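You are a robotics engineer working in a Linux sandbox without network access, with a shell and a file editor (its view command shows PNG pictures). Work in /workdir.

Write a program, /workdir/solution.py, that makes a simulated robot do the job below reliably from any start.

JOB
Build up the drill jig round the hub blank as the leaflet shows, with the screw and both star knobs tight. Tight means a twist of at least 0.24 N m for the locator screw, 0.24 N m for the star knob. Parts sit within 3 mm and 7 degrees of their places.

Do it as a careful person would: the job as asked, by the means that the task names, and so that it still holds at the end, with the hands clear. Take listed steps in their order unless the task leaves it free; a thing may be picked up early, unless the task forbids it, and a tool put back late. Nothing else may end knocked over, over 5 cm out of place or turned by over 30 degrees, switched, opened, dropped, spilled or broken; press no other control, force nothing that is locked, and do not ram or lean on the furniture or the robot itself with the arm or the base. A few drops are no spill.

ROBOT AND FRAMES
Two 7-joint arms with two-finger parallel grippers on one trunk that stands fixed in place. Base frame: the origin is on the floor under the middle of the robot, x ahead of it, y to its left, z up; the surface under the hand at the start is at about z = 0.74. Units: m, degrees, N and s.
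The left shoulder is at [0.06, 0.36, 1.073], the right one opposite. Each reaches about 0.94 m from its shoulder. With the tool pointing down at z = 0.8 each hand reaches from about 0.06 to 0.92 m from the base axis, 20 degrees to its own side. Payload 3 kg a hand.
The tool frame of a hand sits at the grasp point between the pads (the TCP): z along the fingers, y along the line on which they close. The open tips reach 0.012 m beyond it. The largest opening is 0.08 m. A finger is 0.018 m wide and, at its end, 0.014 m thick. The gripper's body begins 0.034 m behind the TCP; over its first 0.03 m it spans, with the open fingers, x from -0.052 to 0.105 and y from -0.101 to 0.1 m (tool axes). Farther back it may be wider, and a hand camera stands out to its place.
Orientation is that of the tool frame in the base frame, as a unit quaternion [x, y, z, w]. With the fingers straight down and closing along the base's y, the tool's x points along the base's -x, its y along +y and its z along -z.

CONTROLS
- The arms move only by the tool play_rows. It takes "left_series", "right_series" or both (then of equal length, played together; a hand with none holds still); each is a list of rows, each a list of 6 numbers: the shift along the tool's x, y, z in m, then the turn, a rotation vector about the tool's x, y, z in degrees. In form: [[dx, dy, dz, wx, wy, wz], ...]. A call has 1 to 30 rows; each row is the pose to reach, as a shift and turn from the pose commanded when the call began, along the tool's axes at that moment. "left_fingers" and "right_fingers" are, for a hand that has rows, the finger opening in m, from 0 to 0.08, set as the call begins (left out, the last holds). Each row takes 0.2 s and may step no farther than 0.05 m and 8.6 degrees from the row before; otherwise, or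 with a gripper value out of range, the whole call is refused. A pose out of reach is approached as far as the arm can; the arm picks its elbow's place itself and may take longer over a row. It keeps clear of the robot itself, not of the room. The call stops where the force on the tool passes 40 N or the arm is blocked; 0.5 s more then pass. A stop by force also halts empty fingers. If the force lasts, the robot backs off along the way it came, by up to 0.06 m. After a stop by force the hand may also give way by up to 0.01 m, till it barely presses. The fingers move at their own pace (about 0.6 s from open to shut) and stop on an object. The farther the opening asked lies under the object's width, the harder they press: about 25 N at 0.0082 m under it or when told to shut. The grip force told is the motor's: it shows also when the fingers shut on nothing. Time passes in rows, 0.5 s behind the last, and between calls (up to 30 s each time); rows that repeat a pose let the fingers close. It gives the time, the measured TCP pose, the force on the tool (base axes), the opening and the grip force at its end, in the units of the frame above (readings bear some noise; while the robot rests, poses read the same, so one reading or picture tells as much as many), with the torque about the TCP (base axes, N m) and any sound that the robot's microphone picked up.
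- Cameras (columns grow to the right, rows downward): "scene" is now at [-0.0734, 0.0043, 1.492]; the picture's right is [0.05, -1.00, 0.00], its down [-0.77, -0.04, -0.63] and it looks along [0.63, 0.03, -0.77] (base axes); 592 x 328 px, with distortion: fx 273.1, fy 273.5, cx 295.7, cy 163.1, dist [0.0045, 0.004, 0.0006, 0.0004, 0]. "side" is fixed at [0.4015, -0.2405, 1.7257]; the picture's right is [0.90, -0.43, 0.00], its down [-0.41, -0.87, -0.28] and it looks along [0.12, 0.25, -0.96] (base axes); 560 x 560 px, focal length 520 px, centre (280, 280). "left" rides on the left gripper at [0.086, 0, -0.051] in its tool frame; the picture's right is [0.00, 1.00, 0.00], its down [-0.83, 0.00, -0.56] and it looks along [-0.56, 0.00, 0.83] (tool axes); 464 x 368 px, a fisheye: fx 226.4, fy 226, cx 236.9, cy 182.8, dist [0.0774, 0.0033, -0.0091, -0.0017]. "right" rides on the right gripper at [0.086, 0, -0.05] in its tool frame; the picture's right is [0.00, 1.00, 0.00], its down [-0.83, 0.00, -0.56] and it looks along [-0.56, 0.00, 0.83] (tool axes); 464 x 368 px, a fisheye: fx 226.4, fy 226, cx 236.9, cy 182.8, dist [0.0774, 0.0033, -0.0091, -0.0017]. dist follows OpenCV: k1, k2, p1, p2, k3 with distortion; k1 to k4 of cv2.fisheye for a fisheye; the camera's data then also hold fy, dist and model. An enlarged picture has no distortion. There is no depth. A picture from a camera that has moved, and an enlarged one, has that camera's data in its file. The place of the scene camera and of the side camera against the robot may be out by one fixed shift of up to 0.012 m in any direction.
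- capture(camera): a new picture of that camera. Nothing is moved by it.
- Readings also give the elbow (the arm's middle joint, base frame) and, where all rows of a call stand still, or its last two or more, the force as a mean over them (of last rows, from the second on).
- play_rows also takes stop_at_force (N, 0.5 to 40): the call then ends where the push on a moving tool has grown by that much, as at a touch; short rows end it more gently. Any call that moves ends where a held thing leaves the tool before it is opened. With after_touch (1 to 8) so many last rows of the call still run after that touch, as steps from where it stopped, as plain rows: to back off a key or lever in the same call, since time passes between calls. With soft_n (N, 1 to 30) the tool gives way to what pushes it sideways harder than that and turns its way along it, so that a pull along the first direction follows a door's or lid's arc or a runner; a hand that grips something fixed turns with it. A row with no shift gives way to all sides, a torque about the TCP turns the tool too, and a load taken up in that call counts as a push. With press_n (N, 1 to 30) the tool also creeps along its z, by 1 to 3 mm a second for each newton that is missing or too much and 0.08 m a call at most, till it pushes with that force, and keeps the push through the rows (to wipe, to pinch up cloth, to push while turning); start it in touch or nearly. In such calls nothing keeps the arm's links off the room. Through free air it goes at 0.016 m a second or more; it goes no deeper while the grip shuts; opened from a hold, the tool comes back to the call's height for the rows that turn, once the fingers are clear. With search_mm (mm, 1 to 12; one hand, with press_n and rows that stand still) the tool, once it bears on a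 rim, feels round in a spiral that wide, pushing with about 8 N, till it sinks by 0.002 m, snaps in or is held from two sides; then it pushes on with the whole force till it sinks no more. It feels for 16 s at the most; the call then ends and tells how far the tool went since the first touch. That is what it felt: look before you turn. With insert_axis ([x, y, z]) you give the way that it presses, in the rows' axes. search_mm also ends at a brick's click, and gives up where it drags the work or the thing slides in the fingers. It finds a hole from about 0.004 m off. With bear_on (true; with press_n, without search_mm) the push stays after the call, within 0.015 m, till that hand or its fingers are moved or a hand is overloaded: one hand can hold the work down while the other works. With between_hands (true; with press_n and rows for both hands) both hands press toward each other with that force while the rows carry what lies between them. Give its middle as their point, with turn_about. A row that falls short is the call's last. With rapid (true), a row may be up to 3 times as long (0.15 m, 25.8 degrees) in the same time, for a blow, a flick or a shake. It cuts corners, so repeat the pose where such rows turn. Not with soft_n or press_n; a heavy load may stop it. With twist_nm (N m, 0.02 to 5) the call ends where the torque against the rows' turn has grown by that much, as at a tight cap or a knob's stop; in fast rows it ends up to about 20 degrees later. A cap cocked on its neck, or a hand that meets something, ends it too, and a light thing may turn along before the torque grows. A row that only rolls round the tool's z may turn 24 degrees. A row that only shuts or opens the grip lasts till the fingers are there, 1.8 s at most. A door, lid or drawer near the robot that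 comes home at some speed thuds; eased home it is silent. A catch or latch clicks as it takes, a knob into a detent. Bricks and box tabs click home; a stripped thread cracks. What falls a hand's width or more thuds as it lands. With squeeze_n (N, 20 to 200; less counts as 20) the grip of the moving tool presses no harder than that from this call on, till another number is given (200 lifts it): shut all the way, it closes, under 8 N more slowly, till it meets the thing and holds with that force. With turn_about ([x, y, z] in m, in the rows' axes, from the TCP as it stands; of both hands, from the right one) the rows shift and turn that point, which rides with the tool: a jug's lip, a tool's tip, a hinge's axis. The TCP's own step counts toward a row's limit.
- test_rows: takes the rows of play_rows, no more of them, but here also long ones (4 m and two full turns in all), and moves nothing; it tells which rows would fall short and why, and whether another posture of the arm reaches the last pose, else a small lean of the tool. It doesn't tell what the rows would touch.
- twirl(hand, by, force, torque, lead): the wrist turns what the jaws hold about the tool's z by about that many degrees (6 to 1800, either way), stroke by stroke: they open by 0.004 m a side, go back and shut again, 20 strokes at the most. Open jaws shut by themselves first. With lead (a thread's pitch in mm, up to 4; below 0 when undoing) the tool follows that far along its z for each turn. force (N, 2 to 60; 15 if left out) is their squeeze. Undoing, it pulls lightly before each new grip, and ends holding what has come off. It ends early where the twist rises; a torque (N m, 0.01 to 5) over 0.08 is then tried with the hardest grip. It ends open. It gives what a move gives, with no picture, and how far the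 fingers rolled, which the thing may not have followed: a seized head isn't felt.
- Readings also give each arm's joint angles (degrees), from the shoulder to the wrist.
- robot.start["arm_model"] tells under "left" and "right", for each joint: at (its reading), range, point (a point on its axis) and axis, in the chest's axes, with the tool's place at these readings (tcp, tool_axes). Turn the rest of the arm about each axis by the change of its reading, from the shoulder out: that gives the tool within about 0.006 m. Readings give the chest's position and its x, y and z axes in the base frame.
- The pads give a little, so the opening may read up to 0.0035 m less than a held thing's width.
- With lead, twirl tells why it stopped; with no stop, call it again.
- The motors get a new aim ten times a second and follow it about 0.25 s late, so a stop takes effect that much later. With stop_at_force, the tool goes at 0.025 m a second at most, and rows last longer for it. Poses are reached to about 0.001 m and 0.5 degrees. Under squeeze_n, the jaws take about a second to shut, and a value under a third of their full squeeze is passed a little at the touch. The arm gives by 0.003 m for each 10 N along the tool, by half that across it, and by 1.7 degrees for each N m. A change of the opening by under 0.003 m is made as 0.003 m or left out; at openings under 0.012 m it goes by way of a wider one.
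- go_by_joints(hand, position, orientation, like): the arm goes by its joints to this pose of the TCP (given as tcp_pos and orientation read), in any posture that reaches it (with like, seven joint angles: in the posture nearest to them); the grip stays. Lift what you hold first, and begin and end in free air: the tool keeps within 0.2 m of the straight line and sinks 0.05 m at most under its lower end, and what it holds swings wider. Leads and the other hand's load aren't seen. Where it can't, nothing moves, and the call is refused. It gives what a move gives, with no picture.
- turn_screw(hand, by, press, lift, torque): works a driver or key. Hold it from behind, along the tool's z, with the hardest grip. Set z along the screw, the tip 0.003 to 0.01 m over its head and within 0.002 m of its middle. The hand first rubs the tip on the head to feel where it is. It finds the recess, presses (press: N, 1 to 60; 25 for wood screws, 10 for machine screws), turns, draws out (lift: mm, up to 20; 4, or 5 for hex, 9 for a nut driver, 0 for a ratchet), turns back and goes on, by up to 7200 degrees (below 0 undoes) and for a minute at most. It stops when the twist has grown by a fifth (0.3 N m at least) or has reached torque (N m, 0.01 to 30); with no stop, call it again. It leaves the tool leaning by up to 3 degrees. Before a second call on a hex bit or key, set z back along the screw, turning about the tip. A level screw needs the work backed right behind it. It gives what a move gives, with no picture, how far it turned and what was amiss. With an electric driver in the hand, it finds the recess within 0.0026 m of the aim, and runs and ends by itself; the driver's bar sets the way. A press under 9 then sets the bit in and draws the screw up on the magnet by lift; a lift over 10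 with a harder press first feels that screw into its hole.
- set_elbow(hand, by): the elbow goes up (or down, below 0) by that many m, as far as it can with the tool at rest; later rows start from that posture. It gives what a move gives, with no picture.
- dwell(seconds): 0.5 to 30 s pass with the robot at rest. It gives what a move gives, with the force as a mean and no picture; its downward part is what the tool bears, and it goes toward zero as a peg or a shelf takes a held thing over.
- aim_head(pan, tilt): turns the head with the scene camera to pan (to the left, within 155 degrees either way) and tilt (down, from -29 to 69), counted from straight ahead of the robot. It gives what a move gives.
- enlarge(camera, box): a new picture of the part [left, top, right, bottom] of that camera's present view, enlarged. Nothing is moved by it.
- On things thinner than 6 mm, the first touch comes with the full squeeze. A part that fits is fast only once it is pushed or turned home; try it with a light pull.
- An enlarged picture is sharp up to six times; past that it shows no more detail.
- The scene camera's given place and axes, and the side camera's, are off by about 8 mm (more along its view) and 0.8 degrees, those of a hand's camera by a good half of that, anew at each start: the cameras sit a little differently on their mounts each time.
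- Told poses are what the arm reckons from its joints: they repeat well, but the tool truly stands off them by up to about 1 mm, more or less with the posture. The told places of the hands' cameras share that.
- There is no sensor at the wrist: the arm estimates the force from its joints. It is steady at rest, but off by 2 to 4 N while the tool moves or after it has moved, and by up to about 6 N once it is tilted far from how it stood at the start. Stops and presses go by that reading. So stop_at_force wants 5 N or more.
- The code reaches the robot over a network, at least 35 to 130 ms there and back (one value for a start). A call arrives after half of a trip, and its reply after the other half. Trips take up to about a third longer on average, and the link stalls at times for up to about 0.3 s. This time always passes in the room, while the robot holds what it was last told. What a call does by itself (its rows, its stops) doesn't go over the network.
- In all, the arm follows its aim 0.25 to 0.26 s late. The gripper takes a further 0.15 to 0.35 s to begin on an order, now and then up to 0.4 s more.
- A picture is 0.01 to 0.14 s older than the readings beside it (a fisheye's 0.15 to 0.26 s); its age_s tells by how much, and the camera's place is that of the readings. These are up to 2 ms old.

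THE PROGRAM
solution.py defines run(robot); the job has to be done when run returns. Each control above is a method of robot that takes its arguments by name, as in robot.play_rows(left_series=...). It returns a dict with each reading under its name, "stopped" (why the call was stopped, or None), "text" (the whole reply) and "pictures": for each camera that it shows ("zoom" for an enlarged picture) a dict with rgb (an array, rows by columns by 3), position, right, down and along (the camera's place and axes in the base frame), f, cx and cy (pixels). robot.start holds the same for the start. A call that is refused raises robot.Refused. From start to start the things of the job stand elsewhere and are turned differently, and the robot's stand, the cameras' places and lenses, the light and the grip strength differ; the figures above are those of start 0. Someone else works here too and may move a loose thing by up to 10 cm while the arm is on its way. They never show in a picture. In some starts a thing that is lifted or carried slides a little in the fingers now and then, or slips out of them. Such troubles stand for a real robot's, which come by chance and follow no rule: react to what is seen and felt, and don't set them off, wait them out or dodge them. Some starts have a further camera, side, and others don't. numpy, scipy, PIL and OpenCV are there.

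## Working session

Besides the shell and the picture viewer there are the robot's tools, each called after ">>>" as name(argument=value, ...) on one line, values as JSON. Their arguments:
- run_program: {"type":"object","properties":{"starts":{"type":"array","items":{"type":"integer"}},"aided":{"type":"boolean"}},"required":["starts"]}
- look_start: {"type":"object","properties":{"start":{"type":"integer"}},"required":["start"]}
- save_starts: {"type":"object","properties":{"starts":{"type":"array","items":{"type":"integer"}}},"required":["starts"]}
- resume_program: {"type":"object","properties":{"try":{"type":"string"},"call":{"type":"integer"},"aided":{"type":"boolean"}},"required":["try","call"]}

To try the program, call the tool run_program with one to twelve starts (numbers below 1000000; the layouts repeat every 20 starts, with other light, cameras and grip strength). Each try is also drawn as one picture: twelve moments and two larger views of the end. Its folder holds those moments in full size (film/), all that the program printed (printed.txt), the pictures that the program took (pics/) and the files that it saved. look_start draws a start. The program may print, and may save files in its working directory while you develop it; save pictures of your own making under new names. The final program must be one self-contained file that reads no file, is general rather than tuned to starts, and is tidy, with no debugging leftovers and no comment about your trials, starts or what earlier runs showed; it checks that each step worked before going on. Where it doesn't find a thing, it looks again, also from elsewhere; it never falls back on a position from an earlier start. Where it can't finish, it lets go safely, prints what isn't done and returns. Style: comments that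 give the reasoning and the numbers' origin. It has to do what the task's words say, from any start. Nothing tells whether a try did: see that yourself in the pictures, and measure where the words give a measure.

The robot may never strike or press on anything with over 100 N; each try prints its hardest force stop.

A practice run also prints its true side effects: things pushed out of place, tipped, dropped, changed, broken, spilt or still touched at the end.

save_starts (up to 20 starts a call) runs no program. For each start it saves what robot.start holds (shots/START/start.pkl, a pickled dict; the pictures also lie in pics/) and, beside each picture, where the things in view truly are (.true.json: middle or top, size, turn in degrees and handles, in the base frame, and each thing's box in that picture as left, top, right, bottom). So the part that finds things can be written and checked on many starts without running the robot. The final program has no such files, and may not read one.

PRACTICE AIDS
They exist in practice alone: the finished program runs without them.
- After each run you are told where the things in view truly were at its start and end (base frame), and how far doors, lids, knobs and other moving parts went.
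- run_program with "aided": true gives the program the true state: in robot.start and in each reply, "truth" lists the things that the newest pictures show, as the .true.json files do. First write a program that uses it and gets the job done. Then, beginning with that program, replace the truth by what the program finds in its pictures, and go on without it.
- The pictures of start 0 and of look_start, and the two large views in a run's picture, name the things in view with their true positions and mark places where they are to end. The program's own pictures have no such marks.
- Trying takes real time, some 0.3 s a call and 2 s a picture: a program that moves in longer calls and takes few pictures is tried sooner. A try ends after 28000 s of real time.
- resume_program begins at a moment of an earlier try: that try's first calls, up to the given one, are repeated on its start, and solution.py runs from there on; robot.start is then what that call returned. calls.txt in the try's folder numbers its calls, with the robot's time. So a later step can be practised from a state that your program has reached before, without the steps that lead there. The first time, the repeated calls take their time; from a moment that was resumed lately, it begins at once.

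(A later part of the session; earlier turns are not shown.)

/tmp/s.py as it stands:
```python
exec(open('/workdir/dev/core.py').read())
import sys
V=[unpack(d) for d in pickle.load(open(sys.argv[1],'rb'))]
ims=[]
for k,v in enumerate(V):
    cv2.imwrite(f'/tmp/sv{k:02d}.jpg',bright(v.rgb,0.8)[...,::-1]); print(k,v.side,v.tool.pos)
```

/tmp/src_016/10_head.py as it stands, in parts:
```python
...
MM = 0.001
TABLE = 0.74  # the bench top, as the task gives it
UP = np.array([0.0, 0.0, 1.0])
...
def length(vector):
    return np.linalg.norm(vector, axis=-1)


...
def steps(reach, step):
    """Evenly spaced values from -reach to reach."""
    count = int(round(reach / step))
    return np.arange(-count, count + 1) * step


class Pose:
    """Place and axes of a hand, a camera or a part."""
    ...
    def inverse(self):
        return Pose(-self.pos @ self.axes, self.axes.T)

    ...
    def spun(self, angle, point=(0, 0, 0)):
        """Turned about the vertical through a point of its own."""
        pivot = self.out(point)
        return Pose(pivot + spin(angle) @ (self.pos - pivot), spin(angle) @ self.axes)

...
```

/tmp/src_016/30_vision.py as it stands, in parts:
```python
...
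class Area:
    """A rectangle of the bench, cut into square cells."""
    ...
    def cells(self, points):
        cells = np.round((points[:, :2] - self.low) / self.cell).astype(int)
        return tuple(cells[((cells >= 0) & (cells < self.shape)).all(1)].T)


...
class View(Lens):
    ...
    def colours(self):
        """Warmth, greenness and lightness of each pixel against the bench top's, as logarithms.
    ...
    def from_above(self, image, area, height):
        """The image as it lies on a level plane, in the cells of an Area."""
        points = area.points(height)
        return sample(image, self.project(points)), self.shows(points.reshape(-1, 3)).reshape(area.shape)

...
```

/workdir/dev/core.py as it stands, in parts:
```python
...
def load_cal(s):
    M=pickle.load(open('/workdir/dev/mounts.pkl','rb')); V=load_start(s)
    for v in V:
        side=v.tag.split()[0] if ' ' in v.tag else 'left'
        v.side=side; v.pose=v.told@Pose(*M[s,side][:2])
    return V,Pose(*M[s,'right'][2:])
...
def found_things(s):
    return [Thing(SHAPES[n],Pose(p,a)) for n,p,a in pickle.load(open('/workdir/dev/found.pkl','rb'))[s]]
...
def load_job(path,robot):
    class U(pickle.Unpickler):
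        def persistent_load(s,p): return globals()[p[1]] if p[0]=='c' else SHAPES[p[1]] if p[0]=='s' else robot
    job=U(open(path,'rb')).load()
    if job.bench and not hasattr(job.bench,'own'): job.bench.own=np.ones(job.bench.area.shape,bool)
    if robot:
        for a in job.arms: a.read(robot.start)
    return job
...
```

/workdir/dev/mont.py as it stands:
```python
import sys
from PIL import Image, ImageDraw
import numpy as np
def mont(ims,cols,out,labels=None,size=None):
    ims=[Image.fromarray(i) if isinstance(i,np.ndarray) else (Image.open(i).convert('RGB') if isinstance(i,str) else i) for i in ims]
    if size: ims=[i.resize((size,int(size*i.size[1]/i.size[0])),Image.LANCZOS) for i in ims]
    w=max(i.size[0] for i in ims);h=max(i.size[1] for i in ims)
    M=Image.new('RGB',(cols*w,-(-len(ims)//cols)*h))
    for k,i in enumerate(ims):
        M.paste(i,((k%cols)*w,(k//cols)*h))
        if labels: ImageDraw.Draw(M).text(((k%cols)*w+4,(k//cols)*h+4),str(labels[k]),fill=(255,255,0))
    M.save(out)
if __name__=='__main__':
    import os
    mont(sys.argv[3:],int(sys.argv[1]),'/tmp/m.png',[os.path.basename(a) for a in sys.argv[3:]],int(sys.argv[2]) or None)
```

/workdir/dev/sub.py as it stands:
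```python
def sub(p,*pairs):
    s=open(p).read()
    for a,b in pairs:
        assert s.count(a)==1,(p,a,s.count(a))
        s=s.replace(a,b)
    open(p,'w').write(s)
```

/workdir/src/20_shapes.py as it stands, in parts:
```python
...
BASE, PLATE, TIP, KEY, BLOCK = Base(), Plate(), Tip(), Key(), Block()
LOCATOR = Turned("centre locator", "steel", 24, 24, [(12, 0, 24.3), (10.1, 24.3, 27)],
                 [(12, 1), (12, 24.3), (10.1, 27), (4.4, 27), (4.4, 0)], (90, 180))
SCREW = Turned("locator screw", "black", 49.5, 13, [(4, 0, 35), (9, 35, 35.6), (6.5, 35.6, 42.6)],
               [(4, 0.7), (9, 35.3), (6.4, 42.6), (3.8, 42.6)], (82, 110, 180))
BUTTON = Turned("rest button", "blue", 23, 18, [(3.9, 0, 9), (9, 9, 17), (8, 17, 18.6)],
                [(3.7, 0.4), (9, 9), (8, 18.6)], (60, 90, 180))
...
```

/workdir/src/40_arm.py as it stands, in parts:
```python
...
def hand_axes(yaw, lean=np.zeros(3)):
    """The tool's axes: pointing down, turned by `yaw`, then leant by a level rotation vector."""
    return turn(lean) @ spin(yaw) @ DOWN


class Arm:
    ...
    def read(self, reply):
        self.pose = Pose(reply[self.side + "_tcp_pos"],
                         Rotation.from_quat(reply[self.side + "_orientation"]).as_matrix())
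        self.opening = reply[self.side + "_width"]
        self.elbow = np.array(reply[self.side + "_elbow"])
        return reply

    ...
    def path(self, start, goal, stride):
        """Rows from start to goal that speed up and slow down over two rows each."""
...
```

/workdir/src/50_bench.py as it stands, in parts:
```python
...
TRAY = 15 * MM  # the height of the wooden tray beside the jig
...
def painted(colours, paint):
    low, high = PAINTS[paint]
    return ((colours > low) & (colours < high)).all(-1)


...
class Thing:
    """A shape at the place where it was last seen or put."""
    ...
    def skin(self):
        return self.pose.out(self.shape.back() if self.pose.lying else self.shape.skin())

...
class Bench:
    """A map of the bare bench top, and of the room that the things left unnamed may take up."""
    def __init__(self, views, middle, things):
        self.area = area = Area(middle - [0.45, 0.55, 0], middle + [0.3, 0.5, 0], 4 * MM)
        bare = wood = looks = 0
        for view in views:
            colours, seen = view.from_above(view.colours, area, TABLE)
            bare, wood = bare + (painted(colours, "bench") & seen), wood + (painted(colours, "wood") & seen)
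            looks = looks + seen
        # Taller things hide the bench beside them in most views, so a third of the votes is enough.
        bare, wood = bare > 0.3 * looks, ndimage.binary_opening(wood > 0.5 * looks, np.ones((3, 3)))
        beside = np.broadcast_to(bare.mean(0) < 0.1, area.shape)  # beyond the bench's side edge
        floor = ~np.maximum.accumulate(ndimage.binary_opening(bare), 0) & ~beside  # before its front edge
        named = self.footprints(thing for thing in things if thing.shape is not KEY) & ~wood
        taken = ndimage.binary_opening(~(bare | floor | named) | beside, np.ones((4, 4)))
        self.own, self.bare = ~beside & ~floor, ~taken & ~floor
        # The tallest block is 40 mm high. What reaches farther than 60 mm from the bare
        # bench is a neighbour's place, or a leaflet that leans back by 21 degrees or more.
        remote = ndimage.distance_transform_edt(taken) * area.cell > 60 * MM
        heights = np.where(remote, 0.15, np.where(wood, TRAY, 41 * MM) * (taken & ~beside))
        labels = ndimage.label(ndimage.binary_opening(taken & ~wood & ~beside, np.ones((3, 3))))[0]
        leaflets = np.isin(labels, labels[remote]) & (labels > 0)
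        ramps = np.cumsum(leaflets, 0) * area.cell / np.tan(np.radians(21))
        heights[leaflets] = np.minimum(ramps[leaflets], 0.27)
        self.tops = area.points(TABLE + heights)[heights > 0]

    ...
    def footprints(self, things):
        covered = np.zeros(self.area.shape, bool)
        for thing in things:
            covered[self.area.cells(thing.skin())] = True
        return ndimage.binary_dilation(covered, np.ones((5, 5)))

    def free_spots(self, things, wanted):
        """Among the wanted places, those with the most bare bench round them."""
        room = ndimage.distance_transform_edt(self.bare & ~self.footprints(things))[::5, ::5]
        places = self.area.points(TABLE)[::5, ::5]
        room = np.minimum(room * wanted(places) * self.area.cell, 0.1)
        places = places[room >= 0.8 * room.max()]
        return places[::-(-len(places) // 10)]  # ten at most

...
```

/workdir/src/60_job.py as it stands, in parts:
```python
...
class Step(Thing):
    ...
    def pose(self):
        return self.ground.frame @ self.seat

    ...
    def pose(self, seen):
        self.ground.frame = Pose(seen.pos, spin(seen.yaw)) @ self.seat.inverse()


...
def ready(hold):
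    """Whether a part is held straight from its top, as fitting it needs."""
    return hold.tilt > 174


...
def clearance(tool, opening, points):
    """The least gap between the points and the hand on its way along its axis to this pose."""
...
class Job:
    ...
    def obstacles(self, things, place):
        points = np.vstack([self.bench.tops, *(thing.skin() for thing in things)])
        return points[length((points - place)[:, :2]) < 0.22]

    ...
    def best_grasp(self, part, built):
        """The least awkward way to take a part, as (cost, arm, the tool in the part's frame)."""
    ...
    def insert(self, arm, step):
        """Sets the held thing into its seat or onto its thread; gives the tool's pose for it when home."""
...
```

View /tmp/h.png

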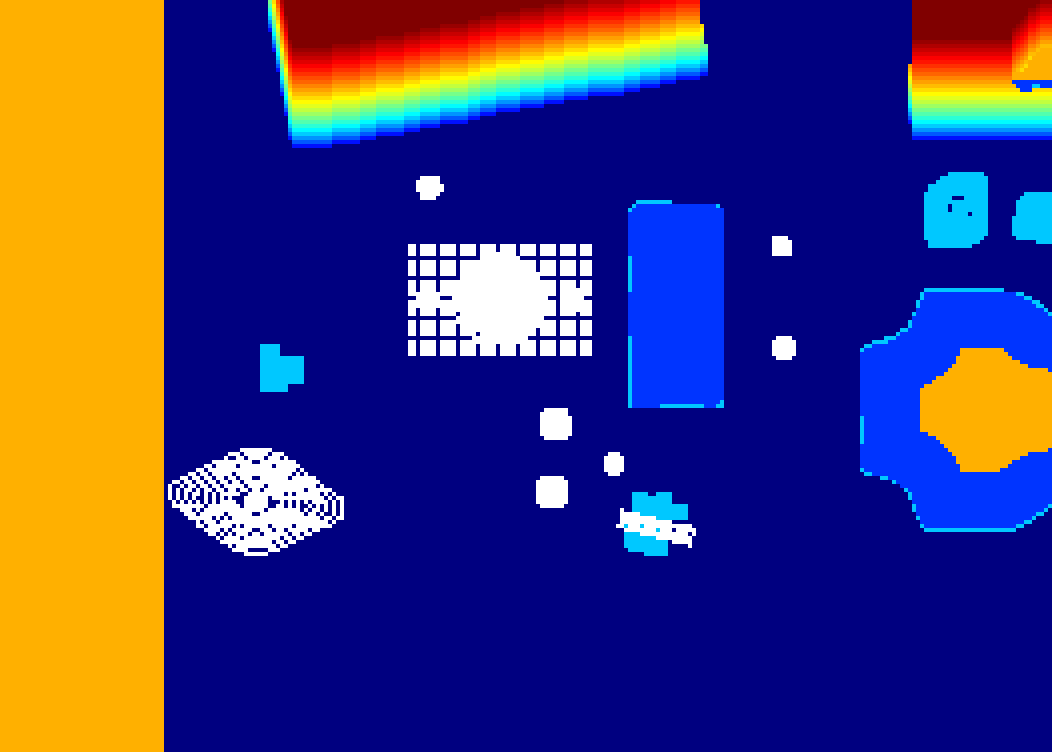

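```bash
cd /workdir && ls shots | head -50; ls shots/106/pics 2>/dev/null; python3 dev/mont.py 3 600 shots/106/pics/*scene.png runs/019_start406/film/11_855s.png runs/019_start406/film/00_0s.png; python3 /tmp/s.py runs/019_start406/survey014.pkl; ls /tmp/sv*
```

```text
0
1
10
11
12
13
14
15
16
17
18
19
2
3
4
5
6
7
8
9
0 left [0.6844 0.0795 0.9845]
1 left [0.6841 0.27   0.9848]
2 left [0.5449 0.2699 0.9855]
3 left [0.544  0.0789 0.9847]
4 left [0.4047 0.0812 0.9846]
5 left [0.4049 0.2693 0.985 ]
6 right [ 0.6859 -0.0799  0.9846]
7 right [ 0.684  -0.2705  0.9857]
8 right [ 0.5452 -0.2707  0.9848]
9 right [ 0.545  -0.0802  0.9852]
10 right [ 0.4051 -0.0803  0.9846]
11 right [ 0.4043 -0.2706  0.9848]
/tmp/sv00.jpg
/tmp/sv01.jpg
/tmp/sv02.jpg
/tmp/sv03.jpg
/tmp/sv04.jpg
/tmp/sv05.jpg
/tmp/sv06.jpg
/tmp/sv07.jpg
/tmp/sv08.jpg
/tmp/sv09.jpg
/tmp/sv10.jpg
/tmp/sv11.jpgTraceback (most recent call last):
  File "/workdir/dev/mont.py", line 15, in <module>
    mont(sys.argv[3:],int(sys.argv[1]),'/tmp/m.png',[os.path.basename(a) for a in sys.argv[3:]],int(sys.argv[2]) or None)
    ~~~~^^^^^^^^^^^^^^^^^^^^^^^^^^^^^^^^^^^^^^^^^^^^^^^^^^^^^^^^^^^^^^^^^^^^^^^^^^^^^^^^^^^^^^^^^^^^^^^^^^^^^^^^^^^^^^^^^
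  File "/workdir/dev/mont.py", line 5, in mont
    ims=[Image.fromarray(i) if isinstance(i,np.ndarray) else (Image.open(i).convert('RGB') if isinstance(i,str) else i) for i in ims]
                                                              ~~~~~~~~~~^^^
    fp = builtins.open(filename, "rb")
FileNotFoundError: [Errno 2] No such file or directory: 'shots/106/pics/*scene.png'
```

```bash
cd /workdir && ls shots/6/pics; python3 dev/mont.py 2 800 shots/6/pics/*scene.png runs/019_start406/film/11_855s.png /tmp/sv02.jpg /tmp/sv05.jpg
```

```text
000_left.json
000_left.png
000_left.true.json
000_right.json
000_right.png
000_right.true.json
000_scene.json
000_scene.png
000_scene.true.json
000_side.json
000_side.png
000_side.true.json
```

View /tmp/m.png

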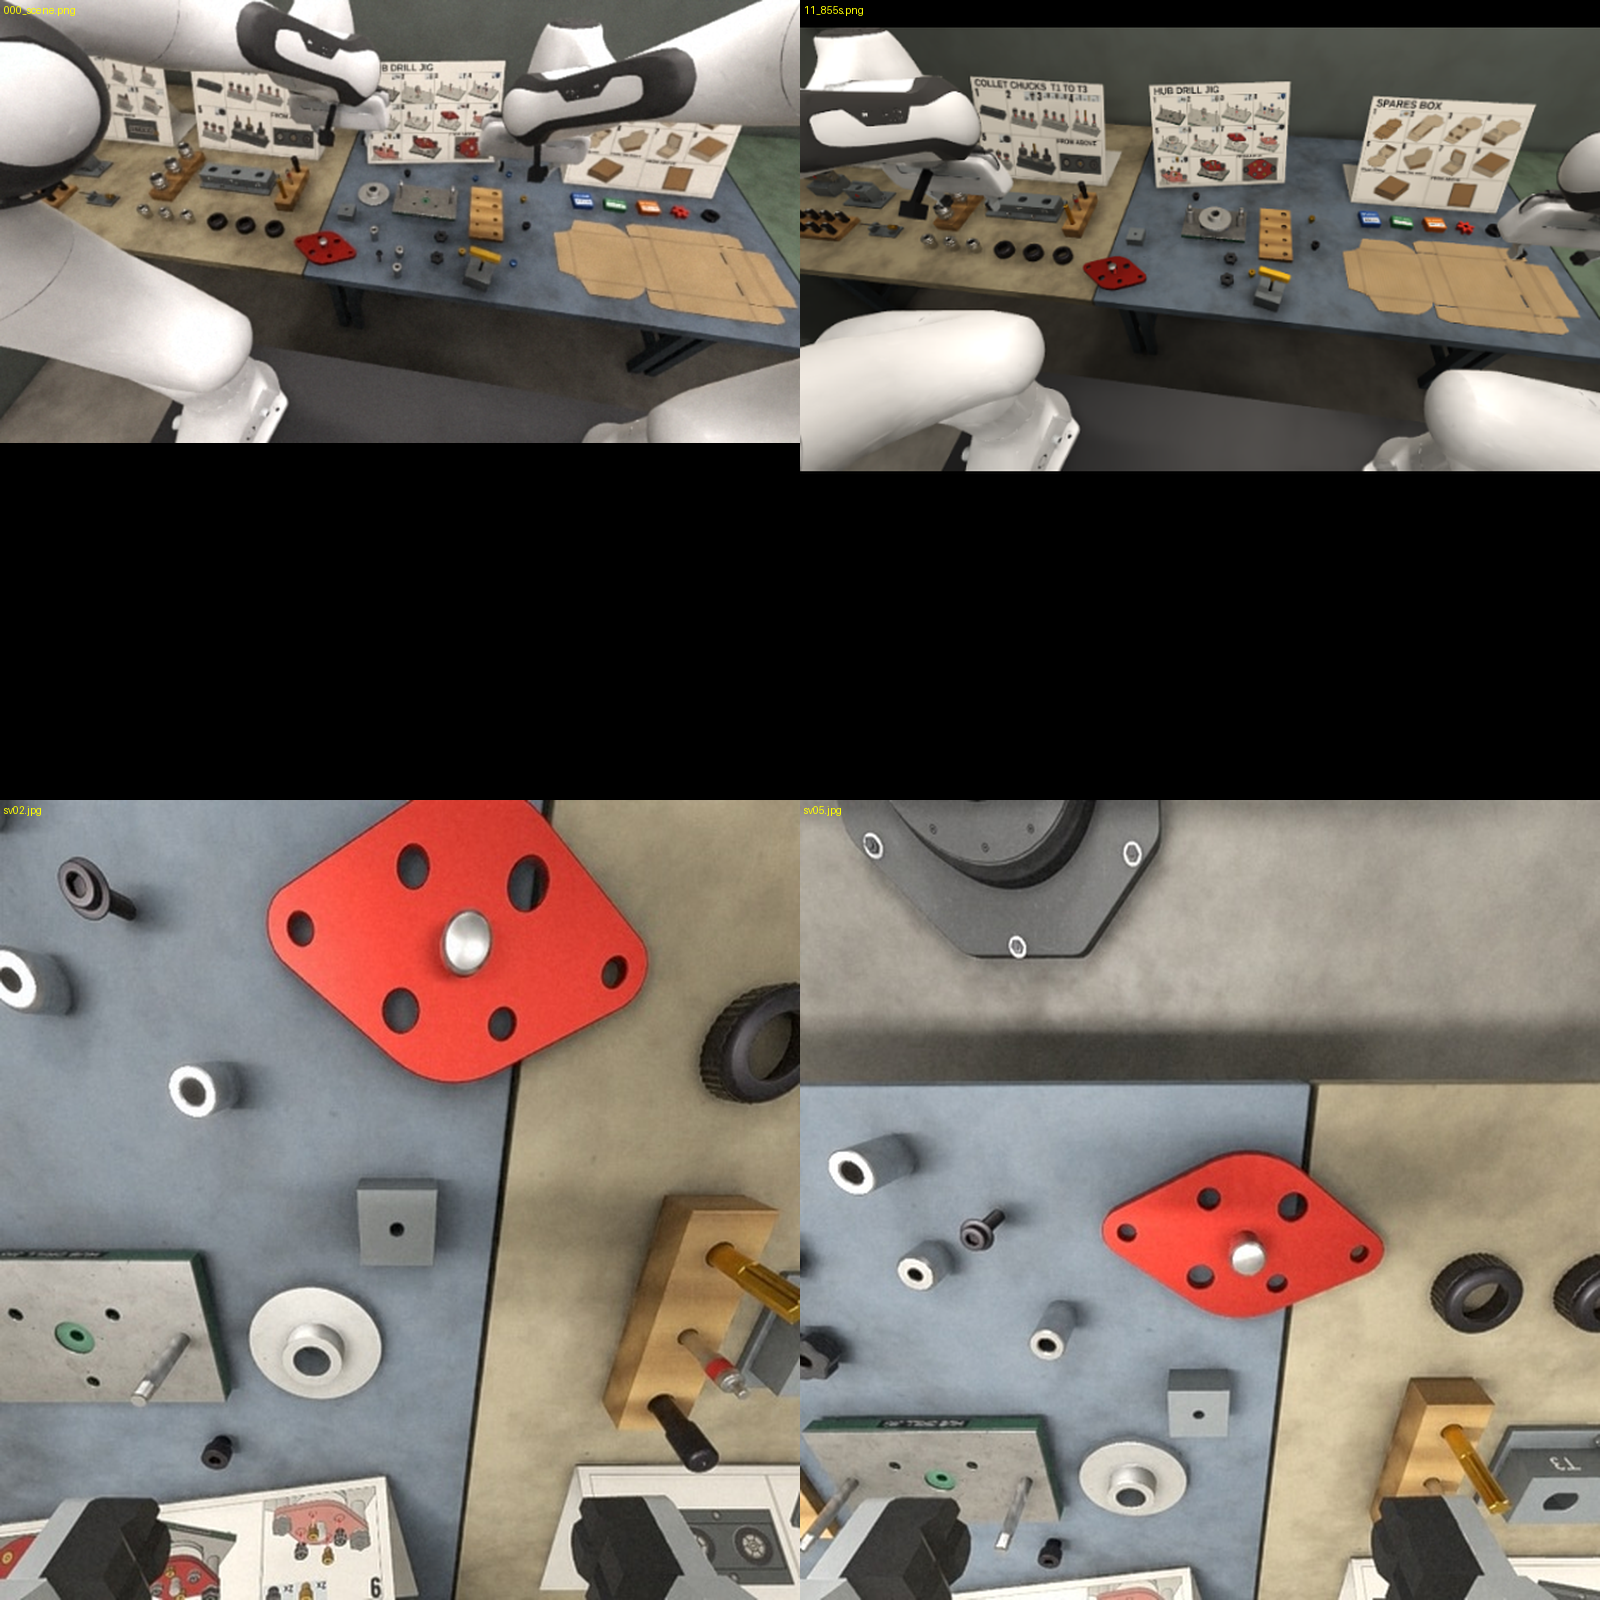

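```bash
cd /workdir && cat > /tmp/b.py <<'E'
exec(open('/workdir/dev/core.py').read())
ims=[];labs=[]
for s in range(20):
    V,base=load_cal(s); V=[v for v in V if 'survey' in v.tag or 'sur' in v.tag] or V
    if s==0: print([v.tag for v in V])
    area=Area(base.pos-[0.45,0.55,0],base.pos+[0.3,0.55,0],3*MM)
    st=[];
    for v in V:
        c,seen=v.from_above(v.rgb.astype(np.float32),area,TABLE); c[~seen]=np.nan; st.append(c)
    m=np.nan_to_num(np.nanmedian(st,0)).astype(np.uint8)
    ims.append(np.ascontiguousarray(m[::-1,::-1])); labs.append(str(s))
mont(ims,4,'/tmp/m.png',labs,None)
E
python3 /tmp/b.py 2>&1 | grep -v Warn | tail -5
```

```text
  m=np.nan_to_num(np.nanmedian(st,0)).astype(np.uint8)
['left survey', 'left survey', 'left survey', 'left survey', 'left survey', 'left survey', 'right survey', 'right survey', 'right survey', 'right survey', 'right survey', 'right survey']
```

View /tmp/m.png

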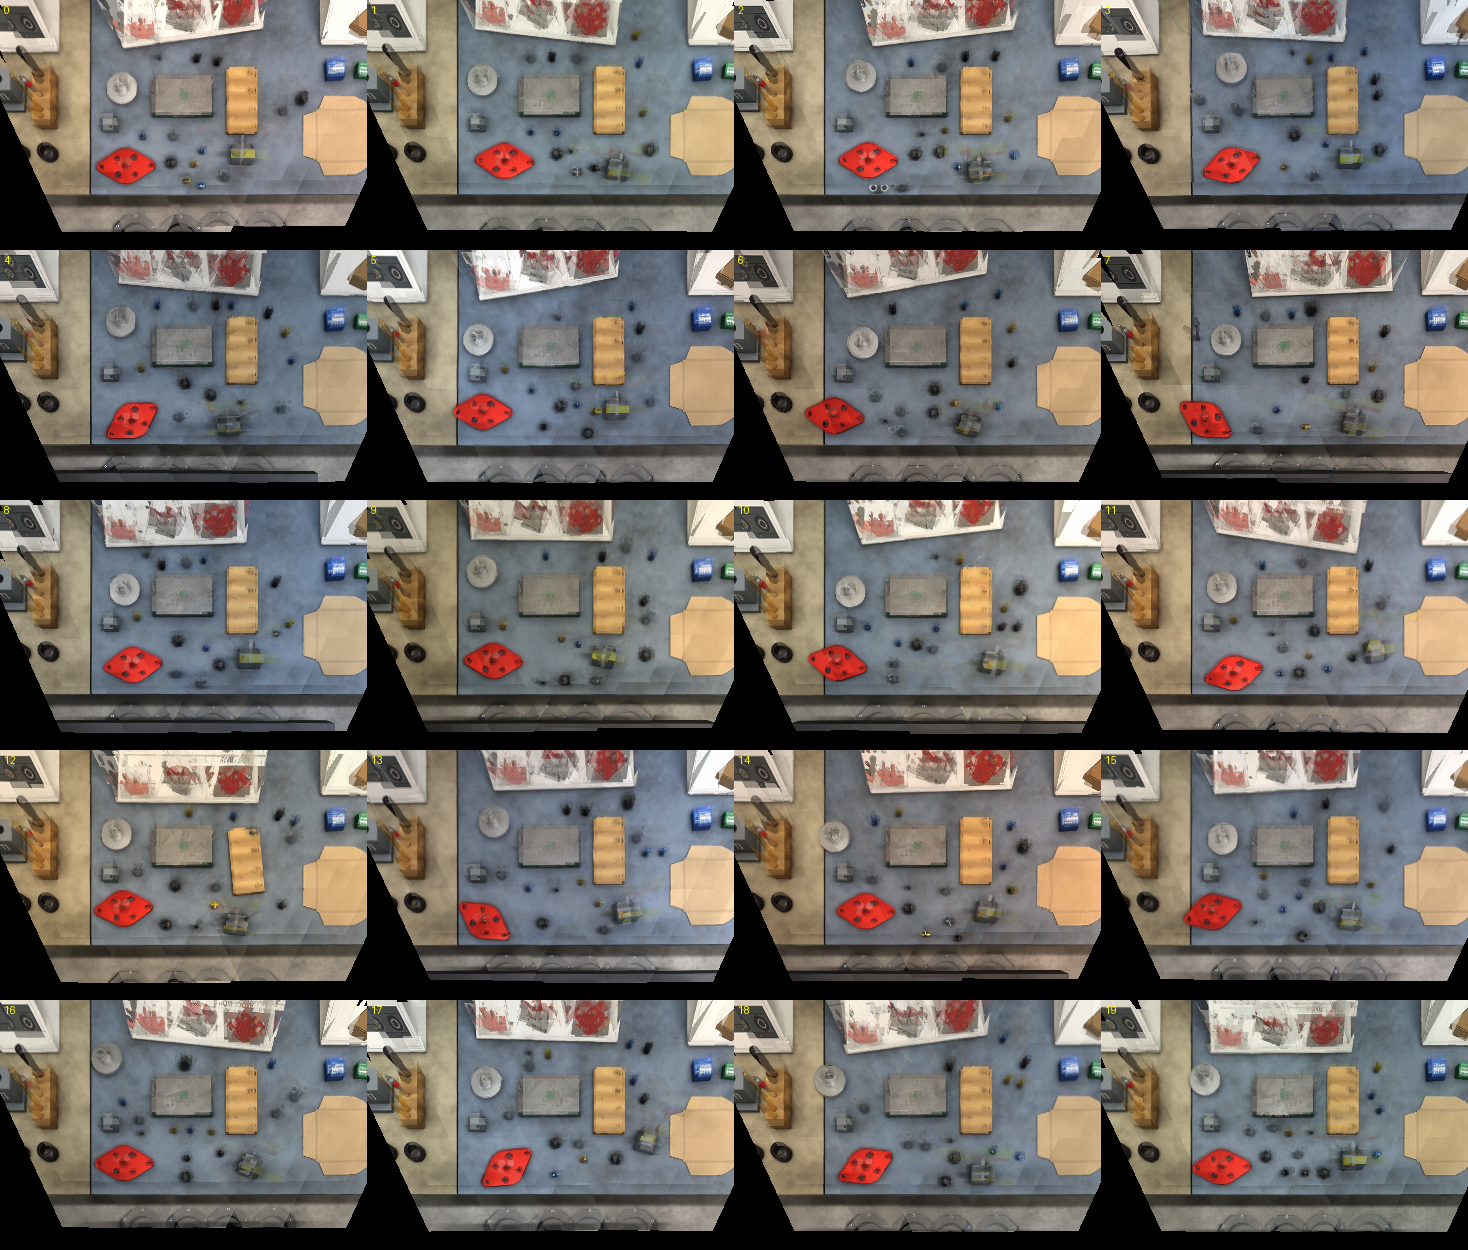

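```bash
cd /workdir && cat > /tmp/e.py <<'E'
import sys; sys.path.insert(0,'/workdir/dev')
from sub import sub
s=open('/workdir/src/50_bench.py').read()
a=s.index('        self.area = area = Area('); b=s.index('        self.tops = area.points')
new='''        def share(test):
            return sum(test(colours) & seen for colours, seen in maps) / np.maximum(sum(seen for _, seen in maps), 1)

        self.area = area = Area(middle - [0.45, 0.55, 0], middle + [0.3, 0.5, 0], 4 * MM)
        maps = [view.from_above(view.colours, area, TABLE) for view in views]
        # Taller things hide the bench beside them in most views, so a third of the votes is enough.
        bare = share(lambda colours: painted(colours, "bench")) > 0.3
        beside = np.broadcast_to(bare.mean(0) < 0.1, area.shape)  # beyond the bench's side edge
        floor = ~np.maximum.accumulate(ndimage.binary_opening(bare), 0) & ~beside  # before its front edge
        wood = ndimage.binary_opening(share(lambda colours: painted(colours, "wood")) > 0.5, np.ones((3, 3))) & ~beside
        if beside.any():  # the next bench is known by the colour that it has just beyond the seam
            strip = beside & (ndimage.distance_transform_edt(beside) * area.cell < 60 * MM)
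            tint = np.median(np.vstack([colours[seen & strip] for colours, seen in maps]), 0)
            bare |= beside & (share(lambda colours: (abs(colours - tint) < (0.15, 0.06, 0.5)).all(-1)) > 0.3)
            floor |= beside & (floor.mean(1, keepdims=True) > 0.5)
        named = self.footprints(thing for thing in things if thing.shape is not KEY) & ~wood
        taken = ndimage.binary_opening(~(bare | floor | named), np.ones((4, 4)))
        self.own, self.bare = ~floor & ~(taken & beside), ~taken & ~floor & ~beside
        # The tallest block is 40 mm high. What reaches farther than 60 mm from the bare bench
        # belongs to a neighbour's job, or is a leaflet that leans back by 21 degrees or more.
        remote = ndimage.distance_transform_edt(taken) * area.cell > 60 * MM
        heights = np.where(beside | remote & ~wood, 0.15, np.where(wood, TRAY, 41 * MM)) * taken
        labels = ndimage.label(ndimage.binary_opening(taken & ~wood & ~beside, np.ones((3, 3))))[0]
        leaflets = np.isin(labels, labels[remote]) & (labels > 0)
        ramps = np.cumsum(leaflets, 0) * area.cell / np.tan(np.radians(21))
        heights[leaflets] = np.minimum(ramps[leaflets], 0.27)
'''
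open('/workdir/src/50_bench.py','w').write(s[:a]+new+s[b:])
E
python3 /tmp/e.py; cat > /tmp/b.py <<'E'
exec(open('/workdir/dev/core.py').read())
ims=[];labs=[]
for s in range(20):
    V,base=load_cal(s); V=[v for v in V if 'survey' in v.tag]
    things=found_things(s)+[Thing(BASE,base)]
    b=Bench(V,base.pos,things); a=b.area
    H=np.zeros(a.shape); H[a.cells(b.tops)]=b.tops[:,2]-TABLE
    im=cv2.applyColorMap((np.clip(H/0.27,0,1)**0.6*255).astype(np.uint8),cv2.COLORMAP_JET)[...,::-1].copy()
    im[~b.own&(H==0)]=(60,60,60)
    for t in things: im[a.cells(t.skin())]=(255,255,255)
    ims.append(cv2.resize(im[::-1,::-1],None,fx=1.5,fy=1.5,interpolation=cv2.INTER_NEAREST)); labs.append(str(s))
mont(ims,4,'/tmp/m.png',labs,None)
E
python3 /tmp/b.py 2>&1 | tail -5
```

```text
(no output)
```

View /tmp/m.png

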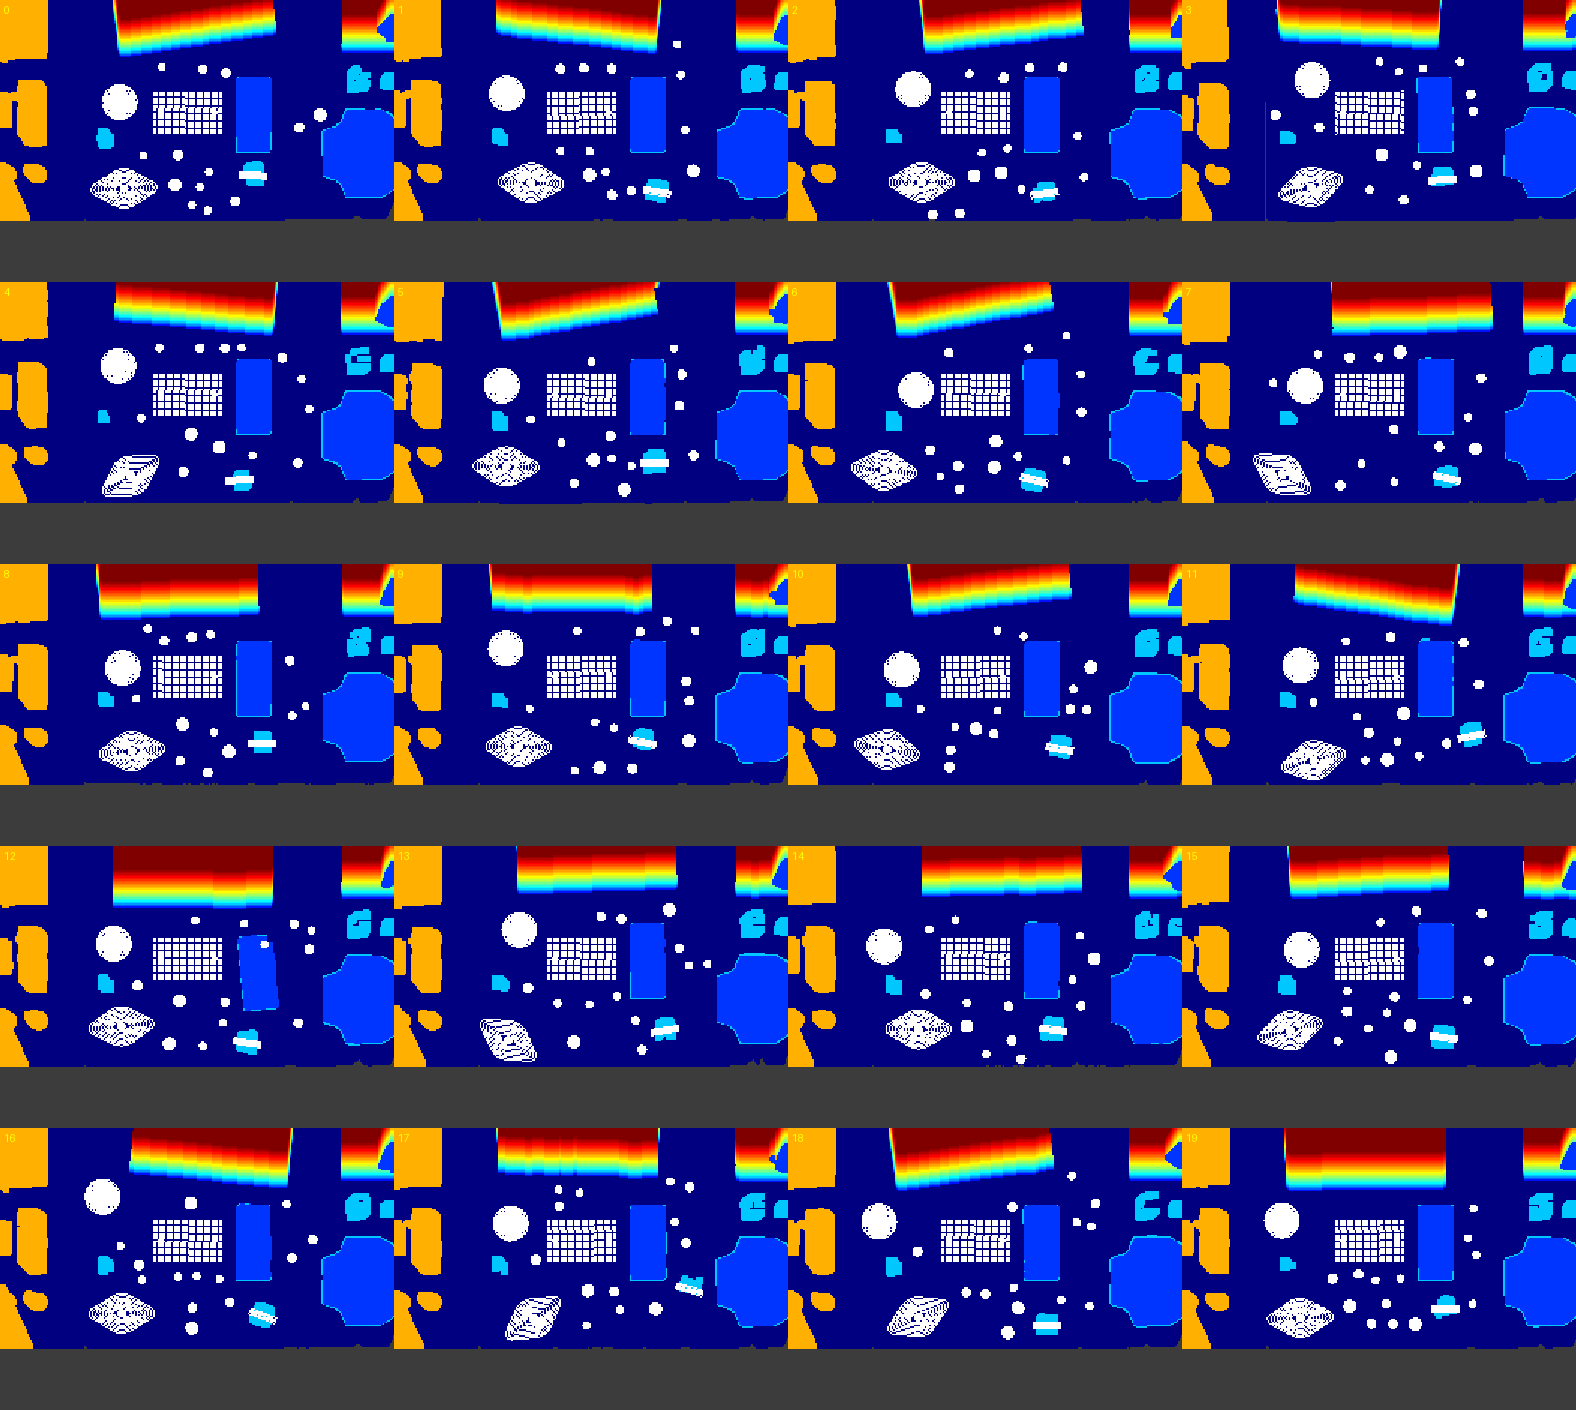

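```bash
cd /workdir && cat > /tmp/e.py <<'E'
import sys; sys.path.insert(0,'/workdir/dev')
from sub import sub
sub('/workdir/src/50_bench.py',
('''        floor = ~np.maximum.accumulate(ndimage.binary_opening(bare), 0) & ~beside  # before its front edge
''','''        floor = ~np.maximum.accumulate(bare.mean(1, keepdims=True) > 0.4)  # before its front edge
'''),
('''            floor |= beside & (floor.mean(1, keepdims=True) > 0.5)
''',''))
E
python3 /tmp/e.py; cat > dev/costs.py <<'E'
exec(open('/workdir/dev/core.py').read())
import sys
for s in map(int,sys.argv[1:]):
    job=load_job('/workdir/runs/019_start406/state/266.pkl',None)
    V,base=load_cal(s); V=[v for v in V if 'survey' in v.tag]
    job.base.pose=base; job.done=job.steps[:1]; job.loose=found_things(s); job.bumps=[]
    job.bench=Bench(V,base.pos,job.done+job.loose)
    out=[]
    for part in [p for p in job.loose if p.shape.radius<30*MM]:
        last=max(k for k,st in enumerate(job.steps) if st.shape is part.shape)
        later=job.best_grasp(part,job.steps[:last])[0]; cost=job.best_grasp(part,job.done)[0]
        if later>max(cost+3,7):
            out.append(f'ROOM {part.shape.name}({cost:.0f}<{later:.0f})')
            def wanted(places):
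                return (places[...,0]<base.pos[0]+0.03)&(length((places-job.arms[0].shoulder)[...,:2])<0.72)
            job.loose.remove(part)
            spot=min(job.bench.free_spots(job.done+job.loose,wanted),key=lambda sp:job.best_grasp(Thing(part.shape,Pose(sp)),job.steps)[0])
            job.loose.append(Thing(part.shape,Pose(spot)))
    for st in job.steps[1:]:
        for shape in [st.shape]+[KEY]*(st.shape is SCREW):
            cost,arm,tool,part=min([(*job.best_grasp(p,job.done),p) for p in job.loose if p.shape is shape],key=lambda o:o[0])
            if shape is not KEY: job.loose.remove(part)
            txt=f'{shape.name.split()[-1][:5]}:{cost:.0f}'
            if arm:
                hold=tool.inverse(); txt+=arm.side[0]+('' if ready(hold) else '*')
                if ready(hold) and shape is not KEY:
                    pts=job.obstacles(job.done+job.loose,st.pose.pos)
                    c=min(job.cost(arm,st.pose.spun(y)@tool,shape.opening,pts) for y in st.yaws); txt+=f'/{c:.0f}'
            out.append(txt)
            if shape is not KEY: job.done.append(st)
    print(s,' '.join(out),flush=True)
E
(python3 dev/costs.py 0 1 2 3 4 5 6 7 8 9 > /tmp/c1.txt 2>&1 &  python3 dev/costs.py 10 11 12 13 14 15 16 17 18 19 > /tmp/c2.txt 2>&1; wait); cat /tmp/c1.txt /tmp/c2.txt
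```

```text
0 ROOM large drill bush(3<10) locat:0l/0 screw:2l/0 key:0l butto:0r/4 butto:0r/18 butto:0l/8 blank:0l/0 sleev:0r/4 sleev:1l/3 plate:1l/1 knob:0r/1 knob:0r/0 bush:0r/0 bush:5r/1 bush:0r/2 bush:0l/2
1 ROOM large drill bush(11<20) locat:0r/1 screw:0l/0 key:0l butto:0l/5 butto:1l/6 butto:1r/6 blank:0l/0 sleev:7l* sleev:8r* plate:1l/2 knob:0r/2 knob:1r/0 bush:0r/1 bush:7l* bush:0r/4 bush:8r*
2 locat:2r/0 screw:0l/1 key:1l butto:0r/4 butto:7l* butto:8r* blank:1l/1 sleev:0l/3 sleev:0r/3 plate:1l/3 knob:0r/1 knob:1r/0 bush:2r/1 bush:3r/1 bush:0r/3 bush:0r/2
3 ROOM small drill bush(3<10) locat:1l/0 screw:3l/0 key:0l butto:1r/5 butto:2r/18 butto:5r/6 blank:0l/0 sleev:0r/5 sleev:0l/3 plate:1l/1 knob:2r/2 knob:4l/0 bush:0r/1 bush:0r/1 bush:0r/3 bush:0r/2
4 locat:0l/0 screw:2r/0 key:0l butto:0r/3 butto:1r/8 butto:6r/6 blank:0l/0 sleev:0r/3 sleev:1r/3 plate:1l/1 knob:2r/0 knob:7l* bush:0r/1 bush:1r/1 bush:0r/2 bush:0l/2
5 locat:0l/0 screw:1r/0 key:0l butto:0r/4 butto:0l/6 butto:1r/6 blank:0l/0 sleev:0r/4 sleev:0r/3 plate:1l/1 knob:0l/0 knob:0r/0 bush:0l/0 bush:0r/1 bush:0l/2 bush:7l*
6 locat:0l/0 screw:0r/0 key:0r butto:0l/3 butto:2r/18 butto:2r/6 blank:0l/0 sleev:0r/5 sleev:0l/3 plate:1l/1 knob:1r/2 knob:3l/0 bush:0r/1 bush:6l/0 bush:0r/3 bush:1l/2
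7 ROOM star knob(7<21) locat:1l/0 screw:0l/0 key:0r butto:0r/3 butto:0l/6 butto:1l/18 blank:0l/0 sleev:0r/3 sleev:1l/3 plate:1r/1 knob:0l/0 knob:1r/0 bush:0r/0 bush:2r/1 bush:0r/2 bush:0l/2
8 ROOM large drill bush(1<13) locat:1r/0 screw:4l/0 key:0l butto:0l/3 butto:1r/18 butto:3r/6 blank:0l/0 sleev:0l/3 sleev:0r/3 plate:1r/1 knob:1l/0 knob:1l/0 bush:0r/0 bush:0r/1 bush:0l/2 bush:0r/2
9 locat:1l/0 screw:0l/0 key:0r butto:0r/3 butto:1l/6 butto:1r/6 blank:0l/0 sleev:0r/3 sleev:0r/3 plate:1r/1 knob:0r/0 knob:0r/0 bush:0r/0 bush:1r/1 bush:0l/2 bush:1r/2
10 locat:0r/0 screw:1l/0 key:0l butto:0l/3 butto:0l/6 butto:1l/8 blank:0l/0 sleev:0l/3 sleev:0l/3 plate:2l/1 knob:0r/1 knob:1l/0 bush:0l/0 bush:5r/0 bush:0r/2 bush:2r/2
11 ROOM star knob(2<11) locat:0r/0 screw:0r/0 key:1r butto:0l/3 butto:0r/18 butto:1l/8 blank:0l/0 sleev:0r/4 sleev:3r/3 plate:1r/1 knob:0l/0 knob:0r/0 bush:5r* bush:8l* bush:0r/2 bush:0l/2
12 ROOM small drill bush(7<39) locat:0l/2 screw:0l/1 key:0l butto:0r/4 butto:1r/8 butto:5r/6 blank:0l/1 sleev:0r/4 sleev:0r/3 plate:1l/3 knob:0r/1 knob:4r/0 bush:0r/1 bush:1r/1 bush:0r/3 bush:0l/3
13 ROOM large drill bush(1<10) locat:0r/0 screw:0l/0 key:0r butto:0r/3 butto:0r/18 butto:0r/6 blank:0l/0 sleev:0r/3 sleev:0r/3 plate:1r/1 knob:0l/0 knob:5r/0 bush:0r/0 bush:5r/0 bush:0r/2 bush:0r/2
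14 ROOM small drill bush(1<14) locat:0l/0 screw:0r/0 key:0l butto:0r/3 butto:0r/18 butto:1l/18 blank:0l/0 sleev:0l/3 sleev:0l/3 plate:1r/1 knob:0l/0 knob:0r/0 bush:0l/0 bush:1r/1 bush:0r/2 bush:0l/2
15 locat:1l/0 screw:0r/0 key:0l butto:0l/3 butto:0l/6 butto:1r/6 blank:0l/0 sleev:0r/3 sleev:0l/3 plate:1l/1 knob:1l/0 knob:1l/0 bush:0r/0 bush:1r/1 bush:0r/2 bush:6l*
16 ROOM star knob(1<33) locat:0l/0 screw:0l/0 key:0l butto:0l/3 butto:0r/18 butto:0l/8 blank:0l/0 sleev:0r/5 sleev:0r/3 plate:1l/1 knob:0r/2 knob:1r/0 bush:0r/0 bush:0l/0 bush:1r/3 bush:7l*
17 ROOM small drill bush(5<14) locat:0l/0 screw:1l/0 key:0r butto:0r/3 butto:0r/18 butto:3r/6 blank:0l/0 sleev:0l/3 sleev:0l/3 plate:1r/1 knob:0l/0 knob:1l/0 bush:0r/0 bush:0r/0 bush:0l/2 bush:0r/2
18 ROOM large drill bush(7<12) locat:0l/0 screw:0l/0 key:0l butto:0r/4 butto:1r/18 butto:2r/6 blank:0l/0 sleev:0l/3 sleev:0r/3 plate:1r/1 knob:0l/0 knob:6l* bush:0l/0 bush:0r/1 bush:0r/2 bush:0r/2
19 locat:0l/0 screw:0r/0 key:0l butto:0r/5 butto:0r/18 butto:8r* blank:0l/0 sleev:0r/5 sleev:0r/3 plate:1l/1 knob:0l/0 knob:4r/0 bush:0r/1 bush:0l/0 bush:0r/3 bush:6l/2
```

```bash
cd /workdir && cat > /tmp/a.py <<'E'
exec(open('/workdir/dev/core.py').read())
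s=16
job=load_job('/workdir/runs/019_start406/state/266.pkl',None)
V,base=load_cal(s); V=[v for v in V if 'survey' in v.tag]
job.base.pose=base; job.done=job.steps[:3]; job.loose=[t for t in found_things(s) if t.shape not in (BUTTON,SCREW,LOCATOR)]; job.bumps=[]
job.bench=Bench(V,base.pos,job.done+found_things(s))
print(base.pos,base.yaw)
for st in job.steps[3:6]:
    pts=job.obstacles(job.done+job.loose,st.pose.pos)
    print(st.seat.pos)
    for arm in job.arms:
        row=[]
        for y in range(-180,180,10):
            tool=Pose(st.pose.pos+UP*BUTTON.grip,hand_axes(y))
            row.append(f'{y}:{clearance(tool,BUTTON.opening,pts)/MM:.0f}/{job.cost(arm,tool,BUTTON.opening,pts):.0f}')
        print(arm.side,' '.join(row))
    job.done.append(st)
E
python3 /tmp/a.py; grep -n "rest button" -A22 runs/019_start216/log.txt | grep -E "pick|down|seat|Setb|==" | cut -c1-170 | head -20
```

```text
[0.584  0.1103 0.7396] 0.28562626571343
[0.036 0.    0.011]
left -180:8/4 -170:-5/25 -160:-18/52 -150:-18/51 -140:-10/35 -130:1/12 -120:-2/19 -110:-4/22 -100:-5/24 -90:-5/23 -80:-5/24 -70:-4/22 -60:-4/22 -50:-4/22 -40:-9/32 -30:-18/51 -20:-18/51 -10:-5/26 0:8/4 10:-5/25 20:-18/51 30:-18/52 40:-10/35 50:-3/22 60:-4/24 70:-4/24 80:-5/26 90:-5/inf 100:-5/inf 110:-4/inf 120:-2/inf 130:1/inf 140:-9/inf 150:-18/52 160:-18/52 170:-5/27
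right -180:8/5 -170:-5/26 -160:-18/53 -150:-18/53 -140:-10/36 -130:1/15 -120:-2/inf -110:-4/inf -100:-5/inf -90:-5/inf -80:-5/inf -70:-4/inf -60:-4/25 -50:-4/24 -40:-9/35 -30:-18/53 -20:-18/53 -10:-5/27 0:8/5 10:-5/25 20:-18/52 30:-18/52 40:-10/35 50:-3/21 60:-4/23 70:-4/23 80:-5/24 90:-5/24 100:-5/25 110:-4/22 120:-2/20 130:1/14 140:-9/34 150:-18/52 160:-18/52 170:-5/27
[-0.018   0.0312  0.011 ]
left -180:-10/36 -170:-4/23 -160:-5/25 -150:-4/24 -140:-5/25 -130:-4/23 -120:-4/23 -110:-4/23 -100:-4/23 -90:-4/22 -80:3/9 -70:4/6 -60:-1/17 -50:-8/30 -40:-15/45 -30:-18/51 -20:-18/51 -10:-18/50 0:-10/35 10:-4/23 20:-5/25 30:-4/25 40:-5/25 50:-4/24 60:-4/24 70:-4/24 80:-4/24 90:-4/inf 100:-4/inf 110:-4/inf 120:-1/inf 130:-8/inf 140:-15/inf 150:-18/52 160:-18/52 170:-18/51
right -180:-10/36 -170:-4/23 -160:-5/26 -150:-4/25 -140:-5/26 -130:-4/25 -120:-4/inf -110:-4/inf -100:-4/inf -90:-4/inf -80:3/inf -70:4/inf -60:-1/20 -50:-8/33 -40:-15/47 -30:-18/52 -20:-18/52 -10:-18/51 0:-10/36 10:-4/23 20:-5/25 30:-4/24 40:-5/25 50:-4/23 60:-4/23 70:-4/23 80:-4/22 90:-4/22 100:-4/22 110:-4/22 120:-1/18 130:-8/31 140:-15/46 150:-18/51 160:-18/51 170:-18/51
[-0.018  -0.0312  0.011 ]
left -180:-10/35 -170:-17/50 -160:-18/51 -150:-18/51 -140:-16/47 -130:-8/32 -120:-2/18 -110:-3/21 -100:-4/22 -90:-4/22 -80:-4/22 -70:-4/22 -60:-4/22 -50:-4/22 -40:-5/24 -30:-4/24 -20:-5/25 -10:-4/22 0:-10/35 10:-17/50 20:-18/52 30:-18/52 40:-16/47 50:-8/33 60:-2/20 70:4/8 80:3/inf 90:-4/inf 100:-4/inf 110:-4/inf 120:-4/inf 130:-4/inf 140:-5/26 150:-4/25 160:-5/26 170:-4/23
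right -180:-10/35 -170:-17/50 -160:-18/52 -150:-18/52 -140:-16/48 -130:-8/33 -120:-2/inf -110:-3/inf -100:-4/inf -90:-4/inf -80:-4/inf -70:-4/inf -60:-4/24 -50:-4/24 -40:-5/26 -30:-4/25 -20:-5/25 -10:-4/23 0:-10/35 10:-17/50 20:-18/51 30:-18/51 40:-16/46 50:-8/32 60:-2/18 70:4/6 80:3/8 90:-4/22 100:-4/22 110:-4/22 120:-4/23 130:-4/23 140:-5/24 150:-4/24 160:-5/25 170:-4/23
128:== fit rest button call 186 t 436.8 [ 10.  23.  44. 126. -23.  38. -43.] [ -8. -42. -17. 159. -12.  63. -15.]
129:   pick left rest button at [0.5704 0.2899 0.7499] tilt 0 hand [ -0.  -0.   0. -50.] cost 0.0
147-   down [ 0.5934 -0.019   0.6821] [-0.4 -1.   0.8]
151-   seat [0.5336 0.2764 0.3985]
152:== fit rest button call 207 t 463.6 [  9.  34.  15. 113. -14.  36.  34.] [ -8. -42. -17. 159. -12.  63. -15.]
153:   pick left rest button at [0.4889 0.0875 0.7491] tilt 0 hand [ -0.  -0.   0. -50.] cost 0.8
171-   down [ 0.0194 -0.3042  0.7062] [ 1.2  0.7 -1. ]
175-   seat [ 0.2437 -0.2181  0.3338]
176:== fit rest button call 228 t 489.8 [ -1.  27.  23. 126. -21.  31. -32.] [ -8. -42. -17. 159. -12.  63. -15.]
177:   pick right rest button at [ 0.6818 -0.154   0.7487] tilt 0 hand [-0. -0.  0. 50.] cost 2.4
195-   down [0.774  0.1006 0.6857] [-1.2 -0.6  0.7]
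199-   seat [0.3279 0.0391 0.096 ]
```

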